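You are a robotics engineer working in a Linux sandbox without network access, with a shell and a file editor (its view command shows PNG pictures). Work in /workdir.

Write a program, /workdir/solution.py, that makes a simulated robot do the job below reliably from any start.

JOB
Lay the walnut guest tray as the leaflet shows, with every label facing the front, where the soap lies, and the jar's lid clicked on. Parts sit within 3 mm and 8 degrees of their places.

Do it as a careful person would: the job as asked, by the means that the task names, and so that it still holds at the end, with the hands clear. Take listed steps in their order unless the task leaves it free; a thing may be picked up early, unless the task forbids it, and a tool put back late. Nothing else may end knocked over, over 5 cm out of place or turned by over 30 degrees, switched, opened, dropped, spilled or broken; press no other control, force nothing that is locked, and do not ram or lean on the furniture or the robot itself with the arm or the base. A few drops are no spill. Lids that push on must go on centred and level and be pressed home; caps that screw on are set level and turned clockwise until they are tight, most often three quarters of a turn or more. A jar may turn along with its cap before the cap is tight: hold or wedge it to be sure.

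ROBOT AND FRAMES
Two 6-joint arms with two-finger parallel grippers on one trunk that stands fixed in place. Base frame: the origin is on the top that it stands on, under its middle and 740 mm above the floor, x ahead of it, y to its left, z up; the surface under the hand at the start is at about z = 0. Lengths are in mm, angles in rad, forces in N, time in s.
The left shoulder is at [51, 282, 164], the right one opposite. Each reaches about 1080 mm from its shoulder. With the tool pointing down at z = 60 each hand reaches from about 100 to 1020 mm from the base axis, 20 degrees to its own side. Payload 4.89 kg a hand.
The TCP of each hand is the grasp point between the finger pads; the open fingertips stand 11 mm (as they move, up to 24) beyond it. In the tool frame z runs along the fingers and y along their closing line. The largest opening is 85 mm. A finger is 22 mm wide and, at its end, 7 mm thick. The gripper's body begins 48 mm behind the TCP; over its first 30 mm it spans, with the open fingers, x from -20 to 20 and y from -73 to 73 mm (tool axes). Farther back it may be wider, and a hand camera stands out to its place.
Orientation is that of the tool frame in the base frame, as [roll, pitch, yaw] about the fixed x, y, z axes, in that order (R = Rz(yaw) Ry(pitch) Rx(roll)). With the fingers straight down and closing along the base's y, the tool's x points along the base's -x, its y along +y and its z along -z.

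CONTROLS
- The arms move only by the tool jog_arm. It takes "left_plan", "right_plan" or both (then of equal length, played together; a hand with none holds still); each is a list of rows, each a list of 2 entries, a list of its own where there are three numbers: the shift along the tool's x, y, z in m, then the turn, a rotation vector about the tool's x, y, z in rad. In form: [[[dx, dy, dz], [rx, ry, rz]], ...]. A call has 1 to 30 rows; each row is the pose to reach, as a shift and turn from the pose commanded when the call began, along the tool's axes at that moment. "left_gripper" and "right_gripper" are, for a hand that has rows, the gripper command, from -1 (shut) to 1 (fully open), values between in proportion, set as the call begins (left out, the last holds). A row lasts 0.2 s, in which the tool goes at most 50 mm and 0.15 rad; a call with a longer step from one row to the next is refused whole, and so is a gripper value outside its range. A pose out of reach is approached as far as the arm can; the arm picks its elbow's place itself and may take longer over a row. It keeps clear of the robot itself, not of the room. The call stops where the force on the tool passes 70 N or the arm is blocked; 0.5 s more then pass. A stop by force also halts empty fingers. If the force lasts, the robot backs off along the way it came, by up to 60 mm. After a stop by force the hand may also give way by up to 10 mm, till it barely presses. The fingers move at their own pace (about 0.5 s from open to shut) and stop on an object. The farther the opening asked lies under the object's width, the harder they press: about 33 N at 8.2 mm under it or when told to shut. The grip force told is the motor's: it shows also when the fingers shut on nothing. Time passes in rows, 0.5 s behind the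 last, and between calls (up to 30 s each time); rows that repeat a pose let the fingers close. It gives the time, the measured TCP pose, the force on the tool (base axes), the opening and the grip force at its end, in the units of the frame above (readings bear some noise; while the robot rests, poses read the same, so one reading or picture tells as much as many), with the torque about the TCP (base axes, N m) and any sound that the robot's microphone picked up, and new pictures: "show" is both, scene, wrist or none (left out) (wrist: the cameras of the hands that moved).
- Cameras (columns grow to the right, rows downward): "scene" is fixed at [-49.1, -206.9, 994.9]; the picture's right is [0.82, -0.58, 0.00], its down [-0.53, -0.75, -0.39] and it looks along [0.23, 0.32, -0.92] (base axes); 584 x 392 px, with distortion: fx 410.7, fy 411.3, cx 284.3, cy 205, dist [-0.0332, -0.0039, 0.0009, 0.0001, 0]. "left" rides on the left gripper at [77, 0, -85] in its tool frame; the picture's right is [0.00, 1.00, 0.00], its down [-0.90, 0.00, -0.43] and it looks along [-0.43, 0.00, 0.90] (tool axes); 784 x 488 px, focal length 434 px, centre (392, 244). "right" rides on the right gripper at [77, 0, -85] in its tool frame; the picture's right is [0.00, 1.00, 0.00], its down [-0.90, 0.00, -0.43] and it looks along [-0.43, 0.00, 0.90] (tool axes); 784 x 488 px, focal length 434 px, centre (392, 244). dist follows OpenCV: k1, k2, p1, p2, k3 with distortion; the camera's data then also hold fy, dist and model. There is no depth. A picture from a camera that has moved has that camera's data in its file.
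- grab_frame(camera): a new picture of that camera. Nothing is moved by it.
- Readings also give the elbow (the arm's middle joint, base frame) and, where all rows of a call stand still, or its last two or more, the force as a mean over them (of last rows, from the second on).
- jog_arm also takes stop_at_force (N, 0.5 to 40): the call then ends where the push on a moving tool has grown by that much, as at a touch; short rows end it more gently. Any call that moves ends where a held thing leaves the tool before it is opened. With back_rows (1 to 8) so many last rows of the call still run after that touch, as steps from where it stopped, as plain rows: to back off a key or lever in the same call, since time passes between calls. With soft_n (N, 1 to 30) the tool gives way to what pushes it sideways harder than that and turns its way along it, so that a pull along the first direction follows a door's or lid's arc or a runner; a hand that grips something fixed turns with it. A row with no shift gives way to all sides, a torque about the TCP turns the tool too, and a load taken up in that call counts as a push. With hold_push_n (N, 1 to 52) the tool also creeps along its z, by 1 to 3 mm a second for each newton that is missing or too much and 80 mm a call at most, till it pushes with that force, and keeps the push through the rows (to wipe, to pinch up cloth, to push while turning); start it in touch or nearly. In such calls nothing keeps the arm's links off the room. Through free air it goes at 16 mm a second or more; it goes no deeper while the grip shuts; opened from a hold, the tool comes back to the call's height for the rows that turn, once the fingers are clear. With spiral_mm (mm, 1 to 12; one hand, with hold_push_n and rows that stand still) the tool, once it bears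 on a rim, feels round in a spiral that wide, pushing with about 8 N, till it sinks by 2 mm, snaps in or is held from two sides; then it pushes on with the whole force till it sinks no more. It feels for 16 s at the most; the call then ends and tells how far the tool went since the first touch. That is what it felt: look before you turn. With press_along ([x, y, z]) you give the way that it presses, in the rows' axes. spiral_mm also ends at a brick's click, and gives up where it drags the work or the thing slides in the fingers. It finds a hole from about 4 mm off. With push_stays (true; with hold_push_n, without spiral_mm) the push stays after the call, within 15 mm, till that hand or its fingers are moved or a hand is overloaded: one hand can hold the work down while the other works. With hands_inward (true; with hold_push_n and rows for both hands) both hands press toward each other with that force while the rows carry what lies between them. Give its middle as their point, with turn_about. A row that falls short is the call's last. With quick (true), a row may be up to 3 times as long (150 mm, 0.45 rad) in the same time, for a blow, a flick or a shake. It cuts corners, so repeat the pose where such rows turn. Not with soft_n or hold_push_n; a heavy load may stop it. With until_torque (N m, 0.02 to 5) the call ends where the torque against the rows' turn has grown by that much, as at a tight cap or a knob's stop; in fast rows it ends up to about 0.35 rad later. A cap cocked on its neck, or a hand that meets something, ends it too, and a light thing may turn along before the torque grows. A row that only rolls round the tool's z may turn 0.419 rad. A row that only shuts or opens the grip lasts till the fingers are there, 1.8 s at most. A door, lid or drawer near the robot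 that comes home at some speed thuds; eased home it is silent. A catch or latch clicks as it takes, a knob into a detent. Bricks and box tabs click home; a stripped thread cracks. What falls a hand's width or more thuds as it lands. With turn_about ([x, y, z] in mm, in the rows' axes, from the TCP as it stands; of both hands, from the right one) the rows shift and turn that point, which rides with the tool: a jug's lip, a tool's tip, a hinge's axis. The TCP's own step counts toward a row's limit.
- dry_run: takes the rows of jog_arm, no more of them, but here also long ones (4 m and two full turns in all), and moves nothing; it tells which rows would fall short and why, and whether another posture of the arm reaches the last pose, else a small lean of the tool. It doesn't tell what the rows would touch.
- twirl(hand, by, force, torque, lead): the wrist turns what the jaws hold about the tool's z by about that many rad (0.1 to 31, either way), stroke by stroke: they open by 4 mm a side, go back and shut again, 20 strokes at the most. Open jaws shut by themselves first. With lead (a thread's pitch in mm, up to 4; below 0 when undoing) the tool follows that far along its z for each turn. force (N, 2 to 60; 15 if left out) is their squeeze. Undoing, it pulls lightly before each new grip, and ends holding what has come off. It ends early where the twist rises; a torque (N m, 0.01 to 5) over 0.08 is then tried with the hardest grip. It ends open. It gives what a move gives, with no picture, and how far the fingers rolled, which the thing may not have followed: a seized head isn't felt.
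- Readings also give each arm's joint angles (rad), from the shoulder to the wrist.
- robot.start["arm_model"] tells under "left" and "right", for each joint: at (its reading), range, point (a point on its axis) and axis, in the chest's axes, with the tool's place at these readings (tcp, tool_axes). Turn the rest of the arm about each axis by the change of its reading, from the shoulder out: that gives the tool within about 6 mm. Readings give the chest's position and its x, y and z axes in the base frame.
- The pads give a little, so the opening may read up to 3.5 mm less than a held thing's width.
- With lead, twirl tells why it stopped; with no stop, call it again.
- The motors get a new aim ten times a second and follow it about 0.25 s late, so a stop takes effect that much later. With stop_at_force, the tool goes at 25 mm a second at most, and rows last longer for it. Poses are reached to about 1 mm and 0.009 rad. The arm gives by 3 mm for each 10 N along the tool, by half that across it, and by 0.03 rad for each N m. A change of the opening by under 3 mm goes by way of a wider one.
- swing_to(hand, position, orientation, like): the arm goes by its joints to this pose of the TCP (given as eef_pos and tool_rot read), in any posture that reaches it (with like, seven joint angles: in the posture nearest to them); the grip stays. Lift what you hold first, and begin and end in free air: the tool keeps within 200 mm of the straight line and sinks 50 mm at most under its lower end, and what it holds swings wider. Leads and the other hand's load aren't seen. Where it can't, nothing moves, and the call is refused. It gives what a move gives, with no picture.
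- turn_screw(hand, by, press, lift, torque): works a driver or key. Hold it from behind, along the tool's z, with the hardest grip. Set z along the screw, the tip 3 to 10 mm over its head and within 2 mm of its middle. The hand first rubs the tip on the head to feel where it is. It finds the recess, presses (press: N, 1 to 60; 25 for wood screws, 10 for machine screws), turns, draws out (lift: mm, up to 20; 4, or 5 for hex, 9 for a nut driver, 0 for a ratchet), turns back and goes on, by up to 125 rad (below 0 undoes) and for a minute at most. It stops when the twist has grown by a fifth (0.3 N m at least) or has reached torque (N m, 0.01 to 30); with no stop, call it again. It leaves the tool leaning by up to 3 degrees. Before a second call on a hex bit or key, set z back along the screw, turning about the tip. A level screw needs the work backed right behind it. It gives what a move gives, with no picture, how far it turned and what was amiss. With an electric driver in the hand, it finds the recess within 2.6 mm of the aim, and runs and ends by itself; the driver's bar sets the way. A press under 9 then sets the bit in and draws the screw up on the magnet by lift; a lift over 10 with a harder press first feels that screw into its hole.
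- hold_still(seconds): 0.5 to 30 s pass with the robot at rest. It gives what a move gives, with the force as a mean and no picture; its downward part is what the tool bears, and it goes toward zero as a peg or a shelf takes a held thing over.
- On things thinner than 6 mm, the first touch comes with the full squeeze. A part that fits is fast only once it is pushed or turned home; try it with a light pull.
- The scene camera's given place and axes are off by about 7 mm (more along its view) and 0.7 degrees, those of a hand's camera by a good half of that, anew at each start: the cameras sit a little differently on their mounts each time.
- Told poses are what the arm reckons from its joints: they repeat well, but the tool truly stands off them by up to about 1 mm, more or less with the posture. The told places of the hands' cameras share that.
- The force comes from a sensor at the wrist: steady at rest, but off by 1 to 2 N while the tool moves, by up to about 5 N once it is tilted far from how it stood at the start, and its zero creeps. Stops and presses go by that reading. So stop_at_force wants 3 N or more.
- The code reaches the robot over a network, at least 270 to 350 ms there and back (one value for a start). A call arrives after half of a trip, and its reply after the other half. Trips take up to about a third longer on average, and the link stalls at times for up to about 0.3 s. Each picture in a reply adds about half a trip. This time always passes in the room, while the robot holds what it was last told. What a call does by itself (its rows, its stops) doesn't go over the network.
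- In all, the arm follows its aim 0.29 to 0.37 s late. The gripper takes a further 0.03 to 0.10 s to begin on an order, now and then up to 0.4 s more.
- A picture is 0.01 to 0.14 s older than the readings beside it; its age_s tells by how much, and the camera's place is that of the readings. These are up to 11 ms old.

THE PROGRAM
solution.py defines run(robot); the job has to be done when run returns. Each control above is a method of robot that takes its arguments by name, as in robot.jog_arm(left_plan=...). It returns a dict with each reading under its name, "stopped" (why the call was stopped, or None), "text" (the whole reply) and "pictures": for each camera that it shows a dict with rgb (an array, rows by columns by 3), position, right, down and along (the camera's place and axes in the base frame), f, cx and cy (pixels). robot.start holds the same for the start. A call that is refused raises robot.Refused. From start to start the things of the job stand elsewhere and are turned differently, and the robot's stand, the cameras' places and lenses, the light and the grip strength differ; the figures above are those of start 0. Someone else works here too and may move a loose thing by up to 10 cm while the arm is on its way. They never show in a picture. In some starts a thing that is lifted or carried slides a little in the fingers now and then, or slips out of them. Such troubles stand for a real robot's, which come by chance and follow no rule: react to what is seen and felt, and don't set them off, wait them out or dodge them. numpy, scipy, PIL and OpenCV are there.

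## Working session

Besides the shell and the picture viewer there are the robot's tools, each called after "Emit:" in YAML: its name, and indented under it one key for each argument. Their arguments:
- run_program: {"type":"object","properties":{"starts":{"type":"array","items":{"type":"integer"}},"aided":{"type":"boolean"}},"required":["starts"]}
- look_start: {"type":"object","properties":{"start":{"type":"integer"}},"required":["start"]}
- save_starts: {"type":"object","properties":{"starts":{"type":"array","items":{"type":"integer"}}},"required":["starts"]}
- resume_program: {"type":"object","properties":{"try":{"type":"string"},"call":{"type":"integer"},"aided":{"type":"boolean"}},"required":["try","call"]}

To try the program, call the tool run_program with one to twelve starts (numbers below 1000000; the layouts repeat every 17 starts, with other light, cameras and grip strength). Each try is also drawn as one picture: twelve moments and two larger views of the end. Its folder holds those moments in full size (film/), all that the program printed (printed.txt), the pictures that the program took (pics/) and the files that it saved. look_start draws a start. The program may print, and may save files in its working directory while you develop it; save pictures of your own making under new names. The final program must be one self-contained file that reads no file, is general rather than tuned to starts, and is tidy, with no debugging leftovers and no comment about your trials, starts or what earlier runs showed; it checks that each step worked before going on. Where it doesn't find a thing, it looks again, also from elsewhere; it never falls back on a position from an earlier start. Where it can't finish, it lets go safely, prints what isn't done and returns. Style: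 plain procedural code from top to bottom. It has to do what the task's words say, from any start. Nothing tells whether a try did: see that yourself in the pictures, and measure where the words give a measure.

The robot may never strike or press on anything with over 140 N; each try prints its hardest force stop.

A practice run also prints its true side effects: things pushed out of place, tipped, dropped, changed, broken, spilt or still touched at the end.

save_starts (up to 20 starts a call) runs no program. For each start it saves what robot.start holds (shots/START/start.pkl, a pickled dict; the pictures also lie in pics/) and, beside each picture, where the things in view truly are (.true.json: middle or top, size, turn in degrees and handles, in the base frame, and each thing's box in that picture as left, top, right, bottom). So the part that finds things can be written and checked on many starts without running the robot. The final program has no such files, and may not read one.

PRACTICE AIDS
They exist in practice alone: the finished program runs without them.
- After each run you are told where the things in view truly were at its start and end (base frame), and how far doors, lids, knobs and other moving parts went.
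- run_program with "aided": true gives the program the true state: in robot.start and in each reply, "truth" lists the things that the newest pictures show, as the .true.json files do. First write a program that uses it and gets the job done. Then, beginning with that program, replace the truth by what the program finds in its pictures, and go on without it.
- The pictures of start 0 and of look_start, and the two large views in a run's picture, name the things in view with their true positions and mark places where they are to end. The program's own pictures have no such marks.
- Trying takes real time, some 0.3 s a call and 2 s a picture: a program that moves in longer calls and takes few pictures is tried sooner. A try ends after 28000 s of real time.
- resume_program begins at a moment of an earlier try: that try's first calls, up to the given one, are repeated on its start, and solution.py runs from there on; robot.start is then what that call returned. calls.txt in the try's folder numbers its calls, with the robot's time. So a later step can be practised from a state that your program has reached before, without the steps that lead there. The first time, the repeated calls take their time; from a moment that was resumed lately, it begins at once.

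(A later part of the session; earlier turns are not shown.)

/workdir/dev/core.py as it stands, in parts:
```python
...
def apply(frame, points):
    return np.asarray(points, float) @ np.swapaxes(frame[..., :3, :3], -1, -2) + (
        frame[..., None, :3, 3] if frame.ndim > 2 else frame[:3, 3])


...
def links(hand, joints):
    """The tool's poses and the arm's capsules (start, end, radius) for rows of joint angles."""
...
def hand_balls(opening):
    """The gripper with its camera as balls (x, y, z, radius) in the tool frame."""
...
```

Emit:
run_program:
  starts: [0,1,2,3,4,5,6,7,8]
  aided: true

```text
start 0: the program crashed; ended at 9 s after 2 calls; force stops 1, the hardest at 82 N; side effects: none; picture: runs/007_start0/film.png
truly, at the start (base frame, mm): walnut guest tray middle [152.0, -145.0, 11.0], turned -83.0 degrees; body lotion bottle middle [300.0, 330.0, 41.0], turned 166.0 degrees; mouth rinse bottle middle [315.0, -14.0, 41.0], turned -77.0 degrees; dental kit carton middle [-41.0, 235.0, 45.0], turned -16.0 degrees; shower cap carton middle [285.0, 152.0, 31.0], turned -109.0 degrees; wrapped face soap middle [124.0, 285.0, 19.0], turned -90.0 degrees; cotton pad jar middle [126.0, 180.0, 27.0], turned -90.0 degrees; bamboo jar lid middle [127.0, 74.0, 13.0], turned 79.0 degrees; guest tray leaflet middle [481.0, 19.0, 133.0], turned -92.0 degrees; white supply tray middle [160.0, 190.0, 7.0], turned -90.0 degrees
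truly, at the end (base frame, mm): walnut guest tray middle [152.0, -145.0, 11.0], turned -83.0 degrees; body lotion bottle middle [300.0, 330.0, 41.0], turned 166.0 degrees; mouth rinse bottle middle [315.0, -14.0, 41.0], turned -77.0 degrees; dental kit carton middle [-41.0, 235.0, 45.0], turned -16.0 degrees; shower cap carton middle [285.0, 152.0, 31.0], turned -109.0 degrees; wrapped face soap middle [124.0, 285.0, 19.0], turned -90.0 degrees; cotton pad jar middle [126.0, 180.0, 27.0], turned -90.0 degrees; bamboo jar lid middle [127.0, 74.0, 13.0], turned 79.0 degrees
  ! 8.5 ['stops so far: 1, the hardest at 82 N', 'stopped in row 17 (right hand): the force on the tool passed its limit at 82 N (the readings are from after the stop); the commanded pose is now the measured one'] [-1.251, -0.22, 0.0, 1.871, 1.649, 1.573, 0.061] [-0.984, -0.215, 0.0, 1.866, 1.698, 1.649, 0.164]
Traceback (most recent call last):
  File "solution.py", line 588, in run
    for h in HANDS: park(cell,h)
                    ~~~~^^^^^^^^
  File "solution.py", line 415, in park
    travel(cell, hand, links(hand, parked)[0][0])
    ~~~~~~^^^^^^^^^^^^^^^^^^^^^^^^^^^^^^^^^^^^^^^
  File "solution.py", line 408, in travel
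    raise Trouble("the %s arm stopped on its way: %s" % (hand, reply["stopped"]))
<run_path>.Trouble: the right arm stopped on its way: stopped in row 17 (right hand): the force on the tool passed its limit at 82 N (the readings are from after the stop); the commanded pose is now the measured one

start 1: the program crashed; ended at 8 s after 2 calls; force stops 1, the hardest at 101 N; side effects: none; picture: runs/007_start1/film.png
truly, at the start (base frame, mm): walnut guest tray middle [132.0, -162.0, 11.0], turned -82.0 degrees; body lotion bottle middle [33.0, 263.0, 41.0], turned 6.0 degrees; mouth rinse bottle middle [293.0, -40.0, 41.0], turned -67.0 degrees; dental kit carton middle [317.0, 41.0, 45.0], turned 129.0 degrees; shower cap carton middle [288.0, 116.0, 31.0], turned 26.0 degrees; wrapped face soap middle [124.0, 285.0, 19.0], turned -90.0 degrees; cotton pad jar middle [126.0, 180.0, 27.0], turned -90.0 degrees; bamboo jar lid middle [126.0, 90.0, 13.0], turned -90.0 degrees; guest tray leaflet middle [486.0, 30.0, 133.0], turned -92.0 degrees
truly, at the end (base frame, mm): walnut guest tray middle [132.0, -162.0, 11.0], turned -82.0 degrees; body lotion bottle middle [33.0, 263.0, 41.0], turned 6.0 degrees; mouth rinse bottle middle [293.0, -40.0, 41.0], turned -67.0 degrees; dental kit carton middle [317.0, 41.0, 45.0], turned 129.0 degrees; shower cap carton middle [288.0, 116.0, 31.0], turned 26.0 degrees; wrapped face soap middle [124.0, 285.0, 19.0], turned -90.0 degrees; cotton pad jar middle [126.0, 180.0, 27.0], turned -90.0 degrees; bamboo jar lid middle [126.0, 90.0, 13.0], turned -90.0 degrees
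  ! 7.4 ['stops so far: 1, the hardest at 101 N', 'stopped in row 17 (right hand): the force on the tool passed its limit at 101 N (the readings are from after the stop); the commanded pose is now the measured one'] [-1.25, -0.218, 0.0, 1.869, 1.648, 1.571, -0.358] [-1.0, -0.227, 0.0, 1.908, 1.738, 1.663, 0.03]
Traceback (most recent call last):
  File "solution.py", line 588, in run
    for h in HANDS: park(cell,h)
                    ~~~~^^^^^^^^
  File "solution.py", line 415, in park
    travel(cell, hand, links(hand, parked)[0][0])
    ~~~~~~^^^^^^^^^^^^^^^^^^^^^^^^^^^^^^^^^^^^^^^
  File "solution.py", line 408, in travel
    raise Trouble("the %s arm stopped on its way: %s" % (hand, reply["stopped"]))
<run_path>.Trouble: the right arm stopped on its way: stopped in row 17 (right hand): the force on the tool passed its limit at 101 N (the readings are from after the stop); the commanded pose is now the measured one

start 2: the program crashed; ended at 9 s after 2 calls; force stops 1, the hardest at 76 N; side effects: none; picture: runs/007_start2/film.png
truly, at the start (base frame, mm): walnut guest tray middle [191.0, -200.0, 11.0], turned -93.0 degrees; body lotion bottle middle [288.0, 246.0, 41.0], turned 55.0 degrees; mouth rinse bottle middle [212.0, 77.0, 45.0], turned -12.0 degrees; dental kit carton middle [379.0, 384.0, 45.0], turned -52.0 degrees; shower cap carton middle [126.0, 7.0, 31.0], turned 164.0 degrees; wrapped face soap middle [153.0, 267.0, 19.0], turned -102.0 degrees; cotton pad jar middle [134.0, 164.0, 27.0], turned -102.0 degrees; bamboo jar lid middle [101.0, 93.0, 13.0], turned -151.0 degrees; guest tray leaflet middle [491.0, -28.0, 133.0], turned -88.0 degrees
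truly, at the end (base frame, mm): walnut guest tray middle [191.0, -200.0, 11.0], turned -93.0 degrees; body lotion bottle middle [288.0, 246.0, 41.0], turned 55.0 degrees; mouth rinse bottle middle [212.0, 77.0, 45.0], turned -12.0 degrees; dental kit carton middle [379.0, 384.0, 45.0], turned -52.0 degrees; shower cap carton middle [126.0, 7.0, 31.0], turned 164.0 degrees; wrapped face soap middle [153.0, 267.0, 19.0], turned -102.0 degrees; cotton pad jar middle [134.0, 164.0, 27.0], turned -102.0 degrees; bamboo jar lid middle [101.0, 93.0, 13.0], turned -151.0 degrees
  ! 5.1 ['head pan, tilt: [0.075, 1.162]'] [-1.251, -0.218, 0.0, 1.868, 1.646, 1.569, 0.288] [0.03, -0.131, 0.0, 1.81, 1.681, 1.569, 0.031]
  ! 9.2 ['head pan, tilt: [0.075, 1.162]', 'stops so far: 1, the hardest at 76 N', 'stopped in row 17 (right hand): the force on the tool passed its limit at 76 N (the readings are from after the stop); the commanded pose is now the measured one'] [-1.25, -0.216, 0.0, 1.868, 1.648, 1.571, 0.288] [-1.021, -0.225, 0.0, 1.885, 1.691, 1.621, 0.051]
Traceback (most recent call last):
  File "solution.py", line 588, in run
    for h in HANDS: park(cell,h)
                    ~~~~^^^^^^^^
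  File "solution.py", line 415, in park
    travel(cell, hand, links(hand, parked)[0][0])
    ~~~~~~^^^^^^^^^^^^^^^^^^^^^^^^^^^^^^^^^^^^^^^
  File "solution.py", line 408, in travel
    raise Trouble("the %s arm stopped on its way: %s" % (hand, reply["stopped"]))
<run_path>.Trouble: the right arm stopped on its way: stopped in row 17 (right hand): the force on the tool passed its limit at 76 N (the readings are from after the stop); the commanded pose is now the measured one

start 3: the program crashed; ended at 11 s after 3 calls; force stops 1, the hardest at 91 N; side effects: gt dental is still touched; picture: runs/007_start3/film.png
truly, at the start (base frame, mm): walnut guest tray middle [167.0, -161.0, 11.0], turned -92.0 degrees; body lotion bottle middle [-20.0, 264.0, 41.0], turned -84.0 degrees; mouth rinse bottle middle [369.0, 212.0, 41.0], turned 126.0 degrees; shower cap carton middle [330.0, 334.0, 31.0], turned -89.0 degrees; wrapped face soap middle [141.0, 260.0, 19.0], turned -107.0 degrees; cotton pad jar middle [125.0, 176.0, 27.0], turned -90.0 degrees; bamboo jar lid middle [126.0, 86.0, 13.0], turned -90.0 degrees; guest tray leaflet middle [408.0, -105.0, 133.0], turned -107.0 degrees
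truly, at the end (base frame, mm): walnut guest tray middle [167.0, -161.0, 11.0], turned -92.0 degrees; body lotion bottle middle [-20.0, 264.0, 41.0], turned -84.0 degrees; mouth rinse bottle middle [369.0, 212.0, 41.0], turned 126.0 degrees; shower cap carton middle [330.0, 334.0, 31.0], turned -89.0 degrees; wrapped face soap middle [141.0, 260.0, 19.0], turned -107.0 degrees; cotton pad jar middle [125.0, 176.0, 27.0], turned -90.0 degrees; bamboo jar lid middle [126.0, 86.0, 13.0], turned -90.0 degrees
  ! 3.5 ['the left upper arm leant on something, up to 19 N', 'head pan, tilt: [-0.007, 1.248]'] [-1.251, -0.22, 0.0, 1.868, 1.648, 1.571, -0.298] [0.576, 0.213, 0.0, 1.367, 1.58, 1.571, 0.576]
  ! 7.8 ['the left upper arm leant on something, up to 19 N', 'head pan, tilt: [-0.007, 1.248]'] [-1.25, -0.22, 0.0, 1.868, 1.649, 1.574, -0.298] [-0.291, -0.012, 0.0, 1.613, 1.602, 1.571, 0.546]
  ! 10.8 ['the left upper arm leant on something, up to 26 N', 'head pan, tilt: [-0.007, 1.248]', 'stops so far: 1, the hardest at 91 N', 'stopped in row 11 (right hand): the force on the tool passed its limit at 91 N (the readings are from after the stop); the commanded pose is now the measured one'] [-1.248, -0.218, 0.0, 1.869, 1.649, 1.574, -0.298] [-0.969, -0.206, 0.0, 1.852, 1.703, 1.67, 0.6]
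Traceback (most recent call last):
  File "solution.py", line 588, in run
    for h in HANDS: park(cell,h)
                    ~~~~^^^^^^^^
  File "solution.py", line 415, in park
    travel(cell, hand, links(hand, parked)[0][0])
    ~~~~~~^^^^^^^^^^^^^^^^^^^^^^^^^^^^^^^^^^^^^^^
  File "solution.py", line 408, in travel
    raise Trouble("the %s arm stopped on its way: %s" % (hand, reply["stopped"]))
<run_path>.Trouble: the right arm stopped on its way: stopped in row 11 (right hand): the force on the tool passed its limit at 91 N (the readings are from after the stop); the commanded pose is now the measured one

start 4: the program crashed; ended at 13 s after 3 calls; force stops 1, the hardest at 76 N; side effects: none; picture: runs/007_start4/film.png
truly, at the start (base frame, mm): walnut guest tray middle [135.0, -176.0, 11.0], turned -79.0 degrees; body lotion bottle middle [298.0, 137.0, 41.0], turned 16.0 degrees; mouth rinse bottle middle [301.0, -141.0, 41.0], turned -173.0 degrees; dental kit carton middle [-31.0, 111.0, 45.0], turned -120.0 degrees; shower cap carton middle [282.0, 21.0, 31.0], turned 6.0 degrees; wrapped face soap middle [122.0, 199.0, 19.0], turned -53.0 degrees; cotton pad jar middle [125.0, 103.0, 27.0], turned 0.0 degrees; bamboo jar lid middle [126.0, 40.0, 13.0], turned -90.0 degrees; guest tray leaflet middle [470.0, 25.0, 133.0], turned -81.0 degrees; white supply tray middle [160.0, 140.0, 7.0], turned -90.0 degrees
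truly, at the end (base frame, mm): walnut guest tray middle [135.0, -176.0, 11.0], turned -79.0 degrees; body lotion bottle middle [298.0, 137.0, 41.0], turned 16.0 degrees; mouth rinse bottle middle [301.0, -141.0, 41.0], turned -173.0 degrees; dental kit carton middle [-31.0, 111.0, 45.0], turned -120.0 degrees; shower cap carton middle [282.0, 21.0, 31.0], turned 6.0 degrees; wrapped face soap middle [122.0, 199.0, 19.0], turned -53.0 degrees; cotton pad jar middle [125.0, 103.0, 27.0], turned 0.0 degrees; bamboo jar lid middle [126.0, 40.0, 13.0], turned -90.0 degrees
  ! 12.4 ['stops so far: 1, the hardest at 76 N', 'stopped in row 10 (right hand): the force on the tool passed its limit at 76 N (the readings are from after the stop); the commanded pose is now the measured one'] [-1.248, -0.222, 0.0, 1.871, 1.653, 1.573, 0.579] [-1.175, -0.253, 0.0, 1.908, 1.707, 1.625, -0.49]
Traceback (most recent call last):
  File "solution.py", line 588, in run
    for h in HANDS: park(cell,h)
                    ~~~~^^^^^^^^
  File "solution.py", line 415, in park
    travel(cell, hand, links(hand, parked)[0][0])
    ~~~~~~^^^^^^^^^^^^^^^^^^^^^^^^^^^^^^^^^^^^^^^
  File "solution.py", line 408, in travel
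    raise Trouble("the %s arm stopped on its way: %s" % (hand, reply["stopped"]))
<run_path>.Trouble: the right arm stopped on its way: stopped in row 10 (right hand): the force on the tool passed its limit at 76 N (the readings are from after the stop); the commanded pose is now the measured one

start 5: the program crashed; ended at 10 s after 3 calls; force stops 1, the hardest at 75 N; side effects: gt rinse is still touched; picture: runs/007_start5/film.png
truly, at the start (base frame, mm): walnut guest tray middle [135.0, -121.0, 11.0], turned -97.0 degrees; body lotion bottle middle [283.0, 259.0, 41.0], turned 156.0 degrees; dental kit carton middle [169.0, 97.0, 49.0], turned -112.0 degrees; shower cap carton middle [264.0, 80.0, 31.0], turned 150.0 degrees; wrapped face soap middle [98.0, 249.0, 19.0], turned 37.0 degrees; cotton pad jar middle [110.0, 180.0, 27.0], turned -84.0 degrees; bamboo jar lid middle [105.0, 65.0, 13.0], turned 141.0 degrees; guest tray leaflet middle [496.0, 3.0, 133.0], turned -90.0 degrees
truly, at the end (base frame, mm): walnut guest tray middle [135.0, -121.0, 11.0], turned -97.0 degrees; body lotion bottle middle [283.0, 259.0, 41.0], turned 156.0 degrees; dental kit carton middle [169.0, 97.0, 49.0], turned -112.0 degrees; shower cap carton middle [264.0, 80.0, 31.0], turned 150.0 degrees; wrapped face soap middle [98.0, 249.0, 19.0], turned 37.0 degrees; cotton pad jar middle [110.0, 180.0, 27.0], turned -84.0 degrees; bamboo jar lid middle [105.0, 65.0, 13.0], turned 141.0 degrees
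  ! 3.1 ['the left upper arm leant on something, up to 26 N'] [-1.255, -0.22, 0.0, 1.871, 1.649, 1.564, -0.529] [0.656, 0.059, 0.0, 1.513, 1.574, 1.571, 0.656]
  ! 6.7 ['the left upper arm leant on something, up to 28 N'] [-1.251, -0.22, 0.0, 1.869, 1.649, 1.566, -0.527] [-0.281, -0.077, 0.0, 1.688, 1.609, 1.571, 0.654]
  ! 9.7 ['the left upper arm leant on something, up to 43 N', 'hardest press of base, trunk or arm so far: 42 N', 'stops so far: 1, the hardest at 75 N', 'stopped in row 12 (right hand): the force on the tool passed its limit at 75 N (the readings are from after the stop); the commanded pose is now the measured one'] [-1.251, -0.22, 0.0, 1.869, 1.649, 1.566, -0.527] [-1.004, -0.213, 0.0, 1.862, 1.691, 1.62, 0.668]
Traceback (most recent call last):
  File "solution.py", line 588, in run
    for h in HANDS: park(cell,h)
                    ~~~~^^^^^^^^
  File "solution.py", line 415, in park
    travel(cell, hand, links(hand, parked)[0][0])
    ~~~~~~^^^^^^^^^^^^^^^^^^^^^^^^^^^^^^^^^^^^^^^
  File "solution.py", line 408, in travel
    raise Trouble("the %s arm stopped on its way: %s" % (hand, reply["stopped"]))
<run_path>.Trouble: the right arm stopped on its way: stopped in row 12 (right hand): the force on the tool passed its limit at 75 N (the readings are from after the stop); the commanded pose is now the measured one

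start 6: the program crashed; ended at 12 s after 3 calls; force stops 1, the hardest at 77 N; side effects: none; picture: runs/007_start6/film.png
truly, at the start (base frame, mm): walnut guest tray middle [175.0, -166.0, 11.0], turned -32.0 degrees; body lotion bottle middle [-54.0, 203.0, 41.0], turned -66.0 degrees; mouth rinse bottle middle [371.0, 243.0, 41.0], turned -155.0 degrees; dental kit carton middle [312.0, 160.0, 45.0], turned 19.0 degrees; shower cap carton middle [214.0, 198.0, 35.0], turned 171.0 degrees; wrapped face soap middle [129.0, 271.0, 19.0], turned -94.0 degrees; cotton pad jar middle [124.0, 167.0, 27.0], turned -94.0 degrees; bamboo jar lid middle [118.0, 77.0, 13.0], turned -94.0 degrees; guest tray leaflet middle [478.0, -81.0, 133.0], turned -98.0 degrees
truly, at the end (base frame, mm): walnut guest tray middle [175.0, -166.0, 11.0], turned -32.0 degrees; body lotion bottle middle [-54.0, 203.0, 41.0], turned -66.0 degrees; mouth rinse bottle middle [371.0, 243.0, 41.0], turned -155.0 degrees; dental kit carton middle [312.0, 160.0, 45.0], turned 19.0 degrees; shower cap carton middle [214.0, 198.0, 35.0], turned 171.0 degrees; wrapped face soap middle [129.0, 271.0, 19.0], turned -94.0 degrees; cotton pad jar middle [124.0, 167.0, 27.0], turned -94.0 degrees; bamboo jar lid middle [118.0, 77.0, 13.0], turned -94.0 degrees
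  ! 11.7 ['stops so far: 1, the hardest at 77 N', 'stopped in row 10 (right hand): the force on the tool passed its limit at 77 N (the readings are from after the stop); the commanded pose is now the measured one'] [-1.25, -0.22, 0.0, 1.871, 1.649, 1.571, -0.33] [-0.981, -0.197, 0.0, 1.817, 1.656, 1.632, 0.459]
Traceback (most recent call last):
  File "solution.py", line 588, in run
    for h in HANDS: park(cell,h)
                    ~~~~^^^^^^^^
  File "solution.py", line 415, in park
    travel(cell, hand, links(hand, parked)[0][0])
    ~~~~~~^^^^^^^^^^^^^^^^^^^^^^^^^^^^^^^^^^^^^^^
  File "solution.py", line 408, in travel
    raise Trouble("the %s arm stopped on its way: %s" % (hand, reply["stopped"]))
<run_path>.Trouble: the right arm stopped on its way: stopped in row 10 (right hand): the force on the tool passed its limit at 77 N (the readings are from after the stop); the commanded pose is now the measured one

start 7: the program crashed; ended at 11 s after 2 calls; force stops 1, the hardest at 76 N; side effects: none; picture: runs/007_start7/film.png
truly, at the start (base frame, mm): walnut guest tray middle [178.0, -223.0, 11.0], turned 141.0 degrees; body lotion bottle middle [59.0, 194.0, 41.0], turned 143.0 degrees; mouth rinse bottle middle [281.0, 51.0, 41.0], turned -62.0 degrees; dental kit carton middle [-26.0, 259.0, 45.0], turned 113.0 degrees; shower cap carton middle [323.0, 225.0, 31.0], turned -5.0 degrees; wrapped face soap middle [143.0, 293.0, 19.0], turned 109.0 degrees; cotton pad jar middle [126.0, 180.0, 27.0], turned -90.0 degrees; bamboo jar lid middle [133.0, 108.0, 13.0], turned -131.0 degrees; guest tray leaflet middle [472.0, -100.0, 133.0], turned -97.0 degrees; white supply tray middle [160.0, 190.0, 7.0], turned -90.0 degrees
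truly, at the end (base frame, mm): walnut guest tray middle [178.0, -223.0, 11.0], turned 141.0 degrees; body lotion bottle middle [59.0, 194.0, 41.0], turned 143.0 degrees; mouth rinse bottle middle [281.0, 51.0, 41.0], turned -62.0 degrees; dental kit carton middle [-26.0, 259.0, 45.0], turned 113.0 degrees; shower cap carton middle [323.0, 225.0, 31.0], turned -5.0 degrees; wrapped face soap middle [143.0, 293.0, 19.0], turned 109.0 degrees; cotton pad jar middle [126.0, 180.0, 27.0], turned -90.0 degrees; bamboo jar lid middle [133.0, 108.0, 13.0], turned -131.0 degrees
  ! 11.0 ['stops so far: 1, the hardest at 76 N', 'stopped in row 19 (right hand): the force on the tool passed its limit at 76 N (the readings are from after the stop); the commanded pose is now the measured one'] [-1.246, -0.216, 0.0, 1.868, 1.651, 1.574, 0.009] [-1.025, -0.227, 0.0, 1.894, 1.691, 1.618, 0.279]
Traceback (most recent call last):
  File "solution.py", line 588, in run
    for h in HANDS: park(cell,h)
                    ~~~~^^^^^^^^
  File "solution.py", line 415, in park
    travel(cell, hand, links(hand, parked)[0][0])
    ~~~~~~^^^^^^^^^^^^^^^^^^^^^^^^^^^^^^^^^^^^^^^
  File "solution.py", line 408, in travel
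    raise Trouble("the %s arm stopped on its way: %s" % (hand, reply["stopped"]))
<run_path>.Trouble: the right arm stopped on its way: stopped in row 19 (right hand): the force on the tool passed its limit at 76 N (the readings are from after the stop); the commanded pose is now the measured one

start 8: the program crashed; ended at 8 s after 2 calls; force stops 0; side effects: none; picture: runs/007_start8/film.png
truly, at the start (base frame, mm): walnut guest tray middle [143.0, -151.0, 11.0], turned -96.0 degrees; body lotion bottle middle [-35.0, 142.0, 41.0], turned -158.0 degrees; mouth rinse bottle middle [270.0, -51.0, 41.0], turned -22.0 degrees; dental kit carton middle [249.0, 136.0, 45.0], turned 10.0 degrees; shower cap carton middle [360.0, 211.0, 31.0], turned 105.0 degrees; wrapped face soap middle [105.0, 262.0, 19.0], turned -89.0 degrees; cotton pad jar middle [109.0, 157.0, 27.0], turned -89.0 degrees; bamboo jar lid middle [111.0, 67.0, 13.0], turned -89.0 degrees; guest tray leaflet middle [461.0, -105.0, 133.0], turned -82.0 degrees
truly, at the end (base frame, mm): walnut guest tray middle [143.0, -151.0, 11.0], turned -96.0 degrees; body lotion bottle middle [-35.0, 142.0, 41.0], turned -158.0 degrees; mouth rinse bottle middle [270.0, -51.0, 41.0], turned -22.0 degrees; dental kit carton middle [249.0, 136.0, 45.0], turned 10.0 degrees; shower cap carton middle [360.0, 211.0, 31.0], turned 105.0 degrees; wrapped face soap middle [105.0, 262.0, 19.0], turned -89.0 degrees; cotton pad jar middle [109.0, 157.0, 27.0], turned -89.0 degrees; bamboo jar lid middle [111.0, 67.0, 13.0], turned -89.0 degrees
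  ! 4.3 ['head pan, tilt: [-0.18, 1.251]'] [-1.25, -0.222, 0.0, 1.873, 1.655, 1.573, 0.044] [-0.016, 0.103, 0.0, 1.679, 1.78, 1.571, -0.016]
  ! 8.1 ['the right forearm leant on something, up to 27 N', 'head pan, tilt: [-0.18, 1.251]', 'stops so far: 1', 'stopped in row 15 (right hand): the arm was blocked (forearm on something outside); the commanded pose is now the measured one'] [-1.248, -0.222, 0.0, 1.873, 1.655, 1.574, 0.045] [-0.965, -0.152, 0.0, 1.831, 1.682, 1.559, -0.024]
Traceback (most recent call last):
  File "solution.py", line 588, in run
    for h in HANDS: park(cell,h)
                    ~~~~^^^^^^^^
  File "solution.py", line 415, in park
    travel(cell, hand, links(hand, parked)[0][0])
    ~~~~~~^^^^^^^^^^^^^^^^^^^^^^^^^^^^^^^^^^^^^^^
  File "solution.py", line 408, in travel
    raise Trouble("the %s arm stopped on its way: %s" % (hand, reply["stopped"]))
<run_path>.Trouble: the right arm stopped on its way: stopped in row 15 (right hand): the arm was blocked (forearm on something outside); the commanded pose is now the measured one
```

Emit:
run_program:
  starts: [9,10,11,12,13,14,15,16]
  aided: true

```text
start 9: the program crashed; ended at 9 s after 2 calls; force stops 0; side effects: none; picture: runs/008_start9/film.png
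truly, at the start (base frame, mm): walnut guest tray middle [205.0, -193.0, 11.0], turned -10.0 degrees; body lotion bottle middle [380.0, 258.0, 41.0], turned 142.0 degrees; mouth rinse bottle middle [209.0, 215.0, 45.0], turned 166.0 degrees; dental kit carton middle [50.0, 173.0, 45.0], turned 112.0 degrees; shower cap carton middle [181.0, -38.0, 31.0], turned -117.0 degrees; wrapped face soap middle [136.0, 282.0, 19.0], turned -92.0 degrees; cotton pad jar middle [134.0, 177.0, 27.0], turned -92.0 degrees; bamboo jar lid middle [140.0, 103.0, 13.0], turned 94.0 degrees; guest tray leaflet middle [509.0, -53.0, 133.0], turned -89.0 degrees
truly, at the end (base frame, mm): walnut guest tray middle [205.0, -193.0, 11.0], turned -10.0 degrees; body lotion bottle middle [380.0, 258.0, 41.0], turned 142.0 degrees; mouth rinse bottle middle [209.0, 215.0, 45.0], turned 166.0 degrees; dental kit carton middle [50.0, 173.0, 45.0], turned 112.0 degrees; shower cap carton middle [181.0, -38.0, 31.0], turned -117.0 degrees; wrapped face soap middle [136.0, 282.0, 19.0], turned -92.0 degrees; cotton pad jar middle [134.0, 177.0, 27.0], turned -92.0 degrees; bamboo jar lid middle [140.0, 103.0, 13.0], turned 94.0 degrees
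  ! 4.4 ['head pan, tilt: [-0.143, 1.141]'] [-1.25, -0.216, 0.0, 1.866, 1.644, 1.571, 0.124] [0.091, 0.07, 0.0, 1.548, 1.618, 1.571, 0.091]
  ! 8.5 ['the right forearm leant on something, up to 24 N', 'head pan, tilt: [-0.143, 1.141]', 'stops so far: 1', 'stopped in row 16 (right hand): the arm was blocked (hand on something outside); the commanded pose is now the measured one'] [-1.248, -0.216, 0.0, 1.866, 1.646, 1.573, 0.126] [-0.983, -0.166, 0.0, 1.81, 1.644, 1.566, 0.086]
Traceback (most recent call last):
  File "solution.py", line 588, in run
    for h in HANDS: park(cell,h)
                    ~~~~^^^^^^^^
  File "solution.py", line 415, in park
    travel(cell, hand, links(hand, parked)[0][0])
    ~~~~~~^^^^^^^^^^^^^^^^^^^^^^^^^^^^^^^^^^^^^^^
  File "solution.py", line 408, in travel
    raise Trouble("the %s arm stopped on its way: %s" % (hand, reply["stopped"]))
<run_path>.Trouble: the right arm stopped on its way: stopped in row 16 (right hand): the arm was blocked (hand on something outside); the commanded pose is now the measured one

start 10: the program crashed; ended at 10 s after 2 calls; force stops 1, the hardest at 89 N; side effects: none; picture: runs/008_start10/film.png
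truly, at the start (base frame, mm): walnut guest tray middle [128.0, -107.0, 11.0], turned -89.0 degrees; body lotion bottle middle [28.0, 127.0, 41.0], turned -35.0 degrees; mouth rinse bottle middle [356.0, 88.0, 41.0], turned 143.0 degrees; dental kit carton middle [-37.0, 108.0, 45.0], turned 49.0 degrees; shower cap carton middle [283.0, -123.0, 31.0], turned 89.0 degrees; wrapped face soap middle [124.0, 285.0, 19.0], turned -90.0 degrees; cotton pad jar middle [109.0, 198.0, 27.0], turned 153.0 degrees; bamboo jar lid middle [126.0, 90.0, 13.0], turned -90.0 degrees; guest tray leaflet middle [497.0, -126.0, 133.0], turned -91.0 degrees
truly, at the end (base frame, mm): walnut guest tray middle [128.0, -107.0, 11.0], turned -89.0 degrees; body lotion bottle middle [28.0, 127.0, 41.0], turned -35.0 degrees; mouth rinse bottle middle [356.0, 88.0, 41.0], turned 143.0 degrees; dental kit carton middle [-37.0, 108.0, 45.0], turned 49.0 degrees; shower cap carton middle [283.0, -123.0, 31.0], turned 89.0 degrees; wrapped face soap middle [124.0, 285.0, 19.0], turned -90.0 degrees; cotton pad jar middle [109.0, 198.0, 27.0], turned 153.0 degrees; bamboo jar lid middle [126.0, 90.0, 13.0], turned -90.0 degrees
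  ! 9.4 ['stops so far: 1, the hardest at 89 N', 'stopped in row 19 (right hand): the force on the tool passed its limit at 89 N (the readings are from after the stop); the commanded pose is now the measured one'] [-1.25, -0.222, 0.0, 1.873, 1.655, 1.573, 0.237] [-0.99, -0.209, 0.0, 1.857, 1.691, 1.648, 0.216]
Traceback (most recent call last):
  File "solution.py", line 588, in run
    for h in HANDS: park(cell,h)
                    ~~~~^^^^^^^^
  File "solution.py", line 415, in park
    travel(cell, hand, links(hand, parked)[0][0])
    ~~~~~~^^^^^^^^^^^^^^^^^^^^^^^^^^^^^^^^^^^^^^^
  File "solution.py", line 408, in travel
    raise Trouble("the %s arm stopped on its way: %s" % (hand, reply["stopped"]))
<run_path>.Trouble: the right arm stopped on its way: stopped in row 19 (right hand): the force on the tool passed its limit at 89 N (the readings are from after the stop); the commanded pose is now the measured one

start 11: the program crashed; ended at 8 s after 2 calls; force stops 1, the hardest at 80 N; side effects: none; picture: runs/008_start11/film.png
truly, at the start (base frame, mm): walnut guest tray middle [150.0, -143.0, 11.0], turned -85.0 degrees; body lotion bottle middle [87.0, 98.0, 41.0], turned -6.0 degrees; mouth rinse bottle middle [258.0, -30.0, 41.0], turned 164.0 degrees; dental kit carton middle [-7.0, 298.0, 45.0], turned 38.0 degrees; shower cap carton middle [272.0, 370.0, 31.0], turned 31.0 degrees; wrapped face soap middle [212.0, 243.0, 19.0], turned -88.0 degrees; cotton pad jar middle [217.0, 145.0, 27.0], turned -173.0 degrees; bamboo jar lid middle [212.0, 71.0, 13.0], turned 37.0 degrees; guest tray leaflet middle [478.0, -62.0, 133.0], turned -81.0 degrees; white supply tray middle [248.0, 186.0, 7.0], turned -87.0 degrees
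truly, at the end (base frame, mm): walnut guest tray middle [150.0, -143.0, 11.0], turned -85.0 degrees; body lotion bottle middle [87.0, 98.0, 41.0], turned -6.0 degrees; mouth rinse bottle middle [258.0, -30.0, 41.0], turned 164.0 degrees; dental kit carton middle [-7.0, 298.0, 45.0], turned 38.0 degrees; shower cap carton middle [272.0, 370.0, 31.0], turned 31.0 degrees; wrapped face soap middle [212.0, 243.0, 19.0], turned -88.0 degrees; cotton pad jar middle [217.0, 145.0, 27.0], turned -173.0 degrees; bamboo jar lid middle [212.0, 71.0, 13.0], turned 37.0 degrees
  ! 4.1 ['head pan, tilt: [0.124, 1.236]'] [-1.25, -0.22, 0.0, 1.871, 1.651, 1.571, -0.087] [0.01, -0.072, 0.0, 1.833, 1.763, 1.571, 0.009]
  ! 8.1 ['head pan, tilt: [0.124, 1.236]', 'stops so far: 1, the hardest at 80 N', 'stopped in row 16 (right hand): the force on the tool passed its limit at 80 N (the readings are from after the stop); the commanded pose is now the measured one'] [-1.25, -0.22, 0.0, 1.871, 1.651, 1.573, -0.087] [-1.014, -0.218, 0.0, 1.894, 1.709, 1.625, 0.024]
Traceback (most recent call last):
  File "solution.py", line 588, in run
    for h in HANDS: park(cell,h)
                    ~~~~^^^^^^^^
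  File "solution.py", line 415, in park
    travel(cell, hand, links(hand, parked)[0][0])
    ~~~~~~^^^^^^^^^^^^^^^^^^^^^^^^^^^^^^^^^^^^^^^
  File "solution.py", line 408, in travel
    raise Trouble("the %s arm stopped on its way: %s" % (hand, reply["stopped"]))
<run_path>.Trouble: the right arm stopped on its way: stopped in row 16 (right hand): the force on the tool passed its limit at 80 N (the readings are from after the stop); the commanded pose is now the measured one

start 12: the program crashed; ended at 4 s after 1 calls; force stops 0; side effects: none; picture: runs/008_start12/film.png
truly, at the start (base frame, mm): walnut guest tray middle [168.0, 119.0, 11.0], turned 84.0 degrees; body lotion bottle middle [90.0, -117.0, 45.0], turned 2.0 degrees; mouth rinse bottle middle [43.0, 164.0, 41.0], turned -16.0 degrees; dental kit carton middle [334.0, -273.0, 45.0], turned -83.0 degrees; shower cap carton middle [-3.0, -211.0, 31.0], turned 0.0 degrees; wrapped face soap middle [176.0, -285.0, 19.0], turned 90.0 degrees; cotton pad jar middle [155.0, -177.0, 27.0], turned 87.0 degrees; bamboo jar lid middle [174.0, -90.0, 13.0], turned 90.0 degrees
truly, at the end (base frame, mm): walnut guest tray middle [168.0, 119.0, 11.0], turned 84.0 degrees; body lotion bottle middle [90.0, -117.0, 45.0], turned 2.0 degrees; mouth rinse bottle middle [43.0, 164.0, 41.0], turned -16.0 degrees; dental kit carton middle [334.0, -273.0, 45.0], turned -83.0 degrees; shower cap carton middle [-3.0, -211.0, 31.0], turned 0.0 degrees; wrapped face soap middle [176.0, -285.0, 19.0], turned 90.0 degrees; cotton pad jar middle [155.0, -177.0, 27.0], turned 87.0 degrees; bamboo jar lid middle [174.0, -90.0, 13.0], turned 90.0 degrees
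no leaflet
  ! 3.7 ['the left forearm leant on something, up to 34 N', 'stops so far: 1', 'stopped in row 15 (left hand): the arm was blocked; the commanded pose is now the measured one'] [-0.815, -0.047, 0.0, 1.733, 1.688, 1.566, 0.012] [0.211, 0.204, 0.0, 1.504, 1.707, 1.569, 0.211]
Traceback (most recent call last):
  File "solution.py", line 588, in run
    for h in HANDS: park(cell,h)
                    ~~~~^^^^^^^^
  File "solution.py", line 415, in park
    travel(cell, hand, links(hand, parked)[0][0])
    ~~~~~~^^^^^^^^^^^^^^^^^^^^^^^^^^^^^^^^^^^^^^^
  File "solution.py", line 408, in travel
    raise Trouble("the %s arm stopped on its way: %s" % (hand, reply["stopped"]))
<run_path>.Trouble: the left arm stopped on its way: stopped in row 15 (left hand): the arm was blocked; the commanded pose is now the measured one

start 13: the program ran to its end; ended at 147 s after 64 calls; force stops 7, the hardest at 98 N; side effects: none; picture: runs/008_start13/film.png
truly, at the start (base frame, mm): walnut guest tray middle [108.0, -180.0, 11.0], turned -85.0 degrees; body lotion bottle middle [309.0, 302.0, 41.0], turned 177.0 degrees; mouth rinse bottle middle [385.0, 114.0, 41.0], turned -121.0 degrees; dental kit carton middle [15.0, 116.0, 45.0], turned 156.0 degrees; shower cap carton middle [221.0, -136.0, 31.0], turned 107.0 degrees; wrapped face soap middle [124.0, 235.0, 19.0], turned -90.0 degrees; cotton pad jar middle [134.0, 119.0, 27.0], turned -10.0 degrees; bamboo jar lid middle [126.0, 40.0, 13.0], turned -90.0 degrees; guest tray leaflet middle [421.0, -149.0, 133.0], turned -94.0 degrees
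truly, at the end (base frame, mm): walnut guest tray middle [93.0, -185.0, 11.0], turned -84.0 degrees; body lotion bottle middle [309.0, 302.0, 41.0], turned 177.0 degrees; mouth rinse bottle middle [385.0, 114.0, 41.0], turned -121.0 degrees; dental kit carton middle [15.0, 116.0, 45.0], turned 156.0 degrees; shower cap carton middle [165.0, -167.0, 31.0], turned 96.0 degrees; wrapped face soap middle [124.0, 235.0, 19.0], turned -90.0 degrees; cotton pad jar middle [134.0, 119.0, 27.0], turned -10.0 degrees; bamboo jar lid middle [126.0, 40.0, 13.0], turned -90.0 degrees; white supply tray middle [160.0, 140.0, 7.0], turned -90.0 degrees
opped on its way: stopped in row 3 (right hand): the force on the tool passed its limit at 70 N (the readings are from after the stop); the commanded pose is now the measured one
  ! 90.0 ['head pan, tilt: [0.021, 1.206]', 'stops so far: 7, the hardest at 98 N'] [0.763, 0.159, 0.0, 2.061, 2.152, 1.019, -1.698] [-1.213, -0.239, 0.0, 1.887, 1.684, 1.604, -0.377]
  ! 93.7 ['head pan, tilt: [0.021, 1.206]', 'stops so far: 7, the hardest at 98 N'] [1.161, 0.215, 0.0, 1.813, 2.009, 1.48, -0.021] [-1.213, -0.239, 0.0, 1.887, 1.684, 1.604, -0.375]
  ! 96.9 ['head pan, tilt: [0.021, 1.206]', 'stops so far: 7, the hardest at 98 N'] [1.471, 0.291, 0.0, 1.604, 1.927, 1.868, 1.473] [-1.213, -0.239, 0.0, 1.888, 1.684, 1.604, -0.375]
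  ! 102.4 ['head pan, tilt: [0.021, 1.206]', 'stops so far: 7, the hardest at 98 N'] [1.339, 0.059, 0.0, 1.752, 1.813, 1.571, 0.291] [-1.213, -0.239, 0.0, 1.887, 1.684, 1.604, -0.375]
  ! 109.9 ['head pan, tilt: [0.021, 1.206]', 'stops so far: 7, the hardest at 98 N'] [1.028, -0.162, 0.0, 2.136, 1.689, 2.047, 2.145] [-1.213, -0.239, 0.0, 1.888, 1.684, 1.604, -0.375]
  ! 115.1 ['head pan, tilt: [0.021, 1.206]', 'stops so far: 7, the hardest at 98 N'] [0.745, -0.25, 0.0, 1.96, 1.847, 1.841, 1.073] [-1.213, -0.239, 0.0, 1.888, 1.686, 1.604, -0.375]
  ! 120.6 ['head pan, tilt: [0.021, 1.206]', 'stops so far: 7, the hardest at 98 N'] [1.243, -0.55, 0.0, 2.047, 1.504, 1.571, 1.944] [-1.213, -0.239, 0.0, 1.887, 1.684, 1.604, -0.375]
  ! 126.6 ['head pan, tilt: [0.021, 1.206]', 'stops so far: 7, the hardest at 98 N'] [0.988, -0.307, 0.0, 2.033, 1.761, 1.419, 0.22] [-1.215, -0.241, 0.0, 1.888, 1.686, 1.602, -0.377]
  ! 130.0 ['head pan, tilt: [0.021, 1.206]', 'stops so far: 7, the hardest at 98 N'] [0.747, -0.099, 0.0, 2.032, 2.005, 1.276, -1.333] [-1.215, -0.241, 0.0, 1.888, 1.686, 1.602, -0.377]
  ! 135.9 ['head pan, tilt: [0.021, 1.206]', 'stops so far: 7, the hardest at 98 N'] [0.202, -0.454, 0.0, 2.365, 1.372, 1.466, -2.967] [-1.215, -0.239, 0.0, 1.888, 1.686, 1.602, -0.375]
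  ! 140.9 ['head pan, tilt: [0.021, 1.206]', 'stops so far: 7, the hardest at 98 N'] [0.126, -0.545, 0.0, 2.306, 1.361, 1.183, -2.402] [-1.215, -0.239, 0.0, 1.888, 1.686, 1.602, -0.375]
  ! 145.1 ['head pan, tilt: [0.021, 1.206]', 'stops so far: 7, the hardest at 98 N'] [0.269, -0.405, 0.0, 2.159, 1.419, 1.124, -2.244] [-1.215, -0.241, 0.0, 1.888, 1.686, 1.602, -0.375]
done 18 ['dental kit', 'jar', 'leaflet', 'lid', 'lotion', 'rinse', 'shower cap', 'soap', 'supply', 'tray']

start 14: the program crashed; ended at 11 s after 3 calls; force stops 0; side effects: none; picture: runs/008_start14/film.png
truly, at the start (base frame, mm): walnut guest tray middle [150.0, -167.0, 11.0], turned -85.0 degrees; body lotion bottle middle [175.0, 234.0, 45.0], turned -160.0 degrees; mouth rinse bottle middle [273.0, 395.0, 41.0], turned 5.0 degrees; dental kit carton middle [306.0, 160.0, 45.0], turned -152.0 degrees; shower cap carton middle [36.0, 116.0, 31.0], turned 1.0 degrees; wrapped face soap middle [124.0, 269.0, 19.0], turned -88.0 degrees; cotton pad jar middle [126.0, 149.0, 27.0], turned 110.0 degrees; bamboo jar lid middle [116.0, 66.0, 13.0], turned -17.0 degrees; guest tray leaflet middle [390.0, -93.0, 133.0], turned -92.0 degrees
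truly, at the end (base frame, mm): walnut guest tray middle [150.0, -167.0, 11.0], turned -85.0 degrees; body lotion bottle middle [175.0, 234.0, 45.0], turned -160.0 degrees; dental kit carton middle [306.0, 160.0, 45.0], turned -152.0 degrees; shower cap carton middle [36.0, 116.0, 31.0], turned 1.0 degrees; wrapped face soap middle [124.0, 269.0, 19.0], turned -88.0 degrees; cotton pad jar middle [126.0, 149.0, 27.0], turned 110.0 degrees; bamboo jar lid middle [116.0, 66.0, 13.0], turned -17.0 degrees
  ! 2.9 ['head pan, tilt: [0.234, 1.086]'] [-1.25, -0.218, 0.0, 1.869, 1.649, 1.573, -0.546] [0.621, 0.269, 0.0, 1.37, 1.639, 1.571, 0.621]
  ! 7.8 ['head pan, tilt: [0.234, 1.086]'] [-1.248, -0.218, 0.0, 1.869, 1.651, 1.574, -0.545] [-0.22, 0.002, 0.0, 1.604, 1.609, 1.571, 0.588]
  ! 10.9 ['the right forearm leant on something, up to 36 N', 'head pan, tilt: [0.234, 1.086]', 'stops so far: 1', 'stopped in row 12 (right hand): the arm was blocked; the commanded pose is now the measured one'] [-1.248, -0.218, 0.0, 1.869, 1.651, 1.574, -0.545] [-0.984, -0.166, 0.0, 1.801, 1.634, 1.567, 0.609]
Traceback (most recent call last):
  File "solution.py", line 588, in run
    for h in HANDS: park(cell,h)
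                    ~~~~^^^^^^^^
  File "solution.py", line 415, in park
    travel(cell, hand, links(hand, parked)[0][0])
    ~~~~~~^^^^^^^^^^^^^^^^^^^^^^^^^^^^^^^^^^^^^^^
  File "solution.py", line 408, in travel
    raise Trouble("the %s arm stopped on its way: %s" % (hand, reply["stopped"]))
<run_path>.Trouble: the right arm stopped on its way: stopped in row 12 (right hand): the arm was blocked; the commanded pose is now the measured one

start 15: the program crashed; ended at 11 s after 2 calls; force stops 1, the hardest at 75 N; side effects: none; picture: runs/008_start15/film.png
truly, at the start (base frame, mm): walnut guest tray middle [153.0, -187.0, 11.0], turned 77.0 degrees; body lotion bottle middle [-26.0, 114.0, 41.0], turned -140.0 degrees; mouth rinse bottle middle [197.0, 150.0, 45.0], turned 83.0 degrees; dental kit carton middle [307.0, 119.0, 45.0], turned -58.0 degrees; shower cap carton middle [385.0, 231.0, 31.0], turned 154.0 degrees; cotton pad jar middle [122.0, 175.0, 27.0], turned -89.0 degrees; bamboo jar lid middle [124.0, 85.0, 13.0], turned -89.0 degrees; guest tray leaflet middle [493.0, -49.0, 133.0], turned -95.0 degrees
truly, at the end (base frame, mm): walnut guest tray middle [153.0, -187.0, 11.0], turned 77.0 degrees; body lotion bottle middle [-26.0, 114.0, 41.0], turned -140.0 degrees; mouth rinse bottle middle [197.0, 150.0, 45.0], turned 83.0 degrees; dental kit carton middle [307.0, 119.0, 45.0], turned -58.0 degrees; shower cap carton middle [385.0, 231.0, 31.0], turned 154.0 degrees; wrapped face soap middle [137.0, 294.0, 19.0], turned -126.0 degrees; cotton pad jar middle [122.0, 175.0, 27.0], turned -89.0 degrees; bamboo jar lid middle [124.0, 85.0, 13.0], turned -89.0 degrees
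  ! 4.1 ['head pan, tilt: [-0.202, 1.251]'] [-1.253, -0.222, 0.0, 1.873, 1.651, 1.569, -0.021] [0.442, 0.08, 0.0, 1.738, 1.819, 1.571, 0.44]
  ! 10.9 ['head pan, tilt: [-0.202, 1.251]', 'stops so far: 1, the hardest at 75 N', 'stopped in row 22 (right hand): the force on the tool passed its limit at 75 N (the readings are from after the stop); the commanded pose is now the measured one'] [-1.253, -0.222, 0.0, 1.873, 1.651, 1.571, -0.021] [-1.002, -0.211, 0.0, 1.878, 1.7, 1.628, 0.473]
Traceback (most recent call last):
  File "solution.py", line 588, in run
    for h in HANDS: park(cell,h)
                    ~~~~^^^^^^^^
  File "solution.py", line 415, in park
    travel(cell, hand, links(hand, parked)[0][0])
    ~~~~~~^^^^^^^^^^^^^^^^^^^^^^^^^^^^^^^^^^^^^^^
  File "solution.py", line 408, in travel
    raise Trouble("the %s arm stopped on its way: %s" % (hand, reply["stopped"]))
<run_path>.Trouble: the right arm stopped on its way: stopped in row 22 (right hand): the force on the tool passed its limit at 75 N (the readings are from after the stop); the commanded pose is now the measured one

start 16: the program crashed; ended at 9 s after 2 calls; force stops 1, the hardest at 73 N; side effects: none; picture: runs/008_start16/film.png
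truly, at the start (base frame, mm): walnut guest tray middle [143.0, -154.0, 11.0], turned -92.0 degrees; body lotion bottle middle [371.0, 245.0, 41.0], turned 159.0 degrees; mouth rinse bottle middle [268.0, -123.0, 41.0], turned 121.0 degrees; dental kit carton middle [-34.0, 232.0, 45.0], turned 128.0 degrees; shower cap carton middle [215.0, 378.0, 31.0], turned -135.0 degrees; cotton pad jar middle [138.0, 196.0, 27.0], turned 68.0 degrees; bamboo jar lid middle [143.0, 113.0, 13.0], turned 111.0 degrees; guest tray leaflet middle [446.0, -118.0, 133.0], turned -79.0 degrees
truly, at the end (base frame, mm): walnut guest tray middle [143.0, -154.0, 11.0], turned -92.0 degrees; body lotion bottle middle [371.0, 245.0, 41.0], turned 159.0 degrees; mouth rinse bottle middle [268.0, -123.0, 41.0], turned 121.0 degrees; dental kit carton middle [-34.0, 232.0, 45.0], turned 128.0 degrees; shower cap carton middle [215.0, 378.0, 31.0], turned -135.0 degrees; wrapped face soap middle [124.0, 285.0, 19.0], turned -90.0 degrees; cotton pad jar middle [138.0, 196.0, 27.0], turned 68.0 degrees; bamboo jar lid middle [143.0, 113.0, 13.0], turned 111.0 degrees
  ! 4.1 ['head pan, tilt: [0.054, 1.222]'] [-1.251, -0.218, 0.0, 1.868, 1.644, 1.569, -0.049] [0.218, 0.061, 0.0, 1.665, 1.726, 1.571, 0.218]
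  ! 9.3 ['head pan, tilt: [0.054, 1.222]', 'stops so far: 1, the hardest at 73 N', 'stopped in row 19 (right hand): the force on the tool passed its limit at 73 N (the readings are from after the stop); the commanded pose is now the measured one'] [-1.25, -0.218, 0.0, 1.868, 1.646, 1.571, -0.049] [-0.99, -0.201, 0.0, 1.854, 1.689, 1.614, 0.215]
Traceback (most recent call last):
  File "solution.py", line 588, in run
    for h in HANDS: park(cell,h)
                    ~~~~^^^^^^^^
  File "solution.py", line 415, in park
    travel(cell, hand, links(hand, parked)[0][0])
    ~~~~~~^^^^^^^^^^^^^^^^^^^^^^^^^^^^^^^^^^^^^^^
  File "solution.py", line 408, in travel
    raise Trouble("the %s arm stopped on its way: %s" % (hand, reply["stopped"]))
<run_path>.Trouble: the right arm stopped on its way: stopped in row 19 (right hand): the force on the tool passed its limit at 73 N (the readings are from after the stop); the commanded pose is now the measured one
```

```bash
cd /workdir; cat > tmp/t.py <<'EOF'
import sys; sys.path.insert(0,'/workdir/dev')
from core import *
import glob,re,json
np.set_printoptions(suppress=True,precision=0,linewidth=150)
for d in sorted(glob.glob('runs/00[78]_*')):
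    for l in open(d+'/printed.txt'):
        if 'stopped in row' in l and l.startswith('  !'):
            a,b=[np.delete(eval(x),2) for x in re.findall(r'\[[-\d., ]+\]',l)[-2:]]
            h='left' if '(left hand)' in l else 'right'; q=a if h=='left' else b
            T,C=links(h,q); B=hand_balls(85); P=apply(T[0],B[:,:3])
            print(d[5:],h,'hand',round((abs(P[:,1])+B[:,3]).max()),'arm',[round(max(abs(a[0,1]),abs(b[0,1]))+r) for a,b,r in C[3:]]); break
EOF
python3 tmp/t.py; python3 -c "
import cv2,numpy as np,glob
ims=[]
for s in (3,5):
    f=sorted(glob.glob(f'runs/007_start{s}/film/*')); ims.append(np.hstack([cv2.imread(f[k]) for k in (0,5,11)]))
cv2.imwrite('tmp/a.png',np.vstack(ims))"
```

```text
007_start0 right hand 750 arm [704, 719, 721, 729]
007_start1 right hand 751 arm [702, 716, 721, 730]
007_start2 right hand 753 arm [707, 721, 729, 734]
007_start3 right hand 752 arm [705, 720, 719, 729]
007_start4 right hand 803 arm [718, 729, 765, 771]
007_start5 right hand 756 arm [708, 723, 728, 734]
007_start6 right hand 755 arm [711, 725, 727, 733]
007_start7 right hand 755 arm [706, 720, 730, 733]
007_start8 right hand 749 arm [722, 737, 735, 734]
008_start10 right hand 754 arm [708, 722, 725, 732]
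008_start11 right hand 753 arm [708, 722, 729, 734]
008_start12 left hand 730 arm [723, 740, 712, 711]
008_start13 right hand 804 arm [712, 724, 758, 764]
008_start14 right hand 756 arm [722, 736, 738, 737]
008_start15 right hand 755 arm [708, 723, 728, 733]
008_start16 right hand 753 arm [710, 725, 728, 732]
008_start9 right hand 754 arm [721, 736, 738, 737]
```

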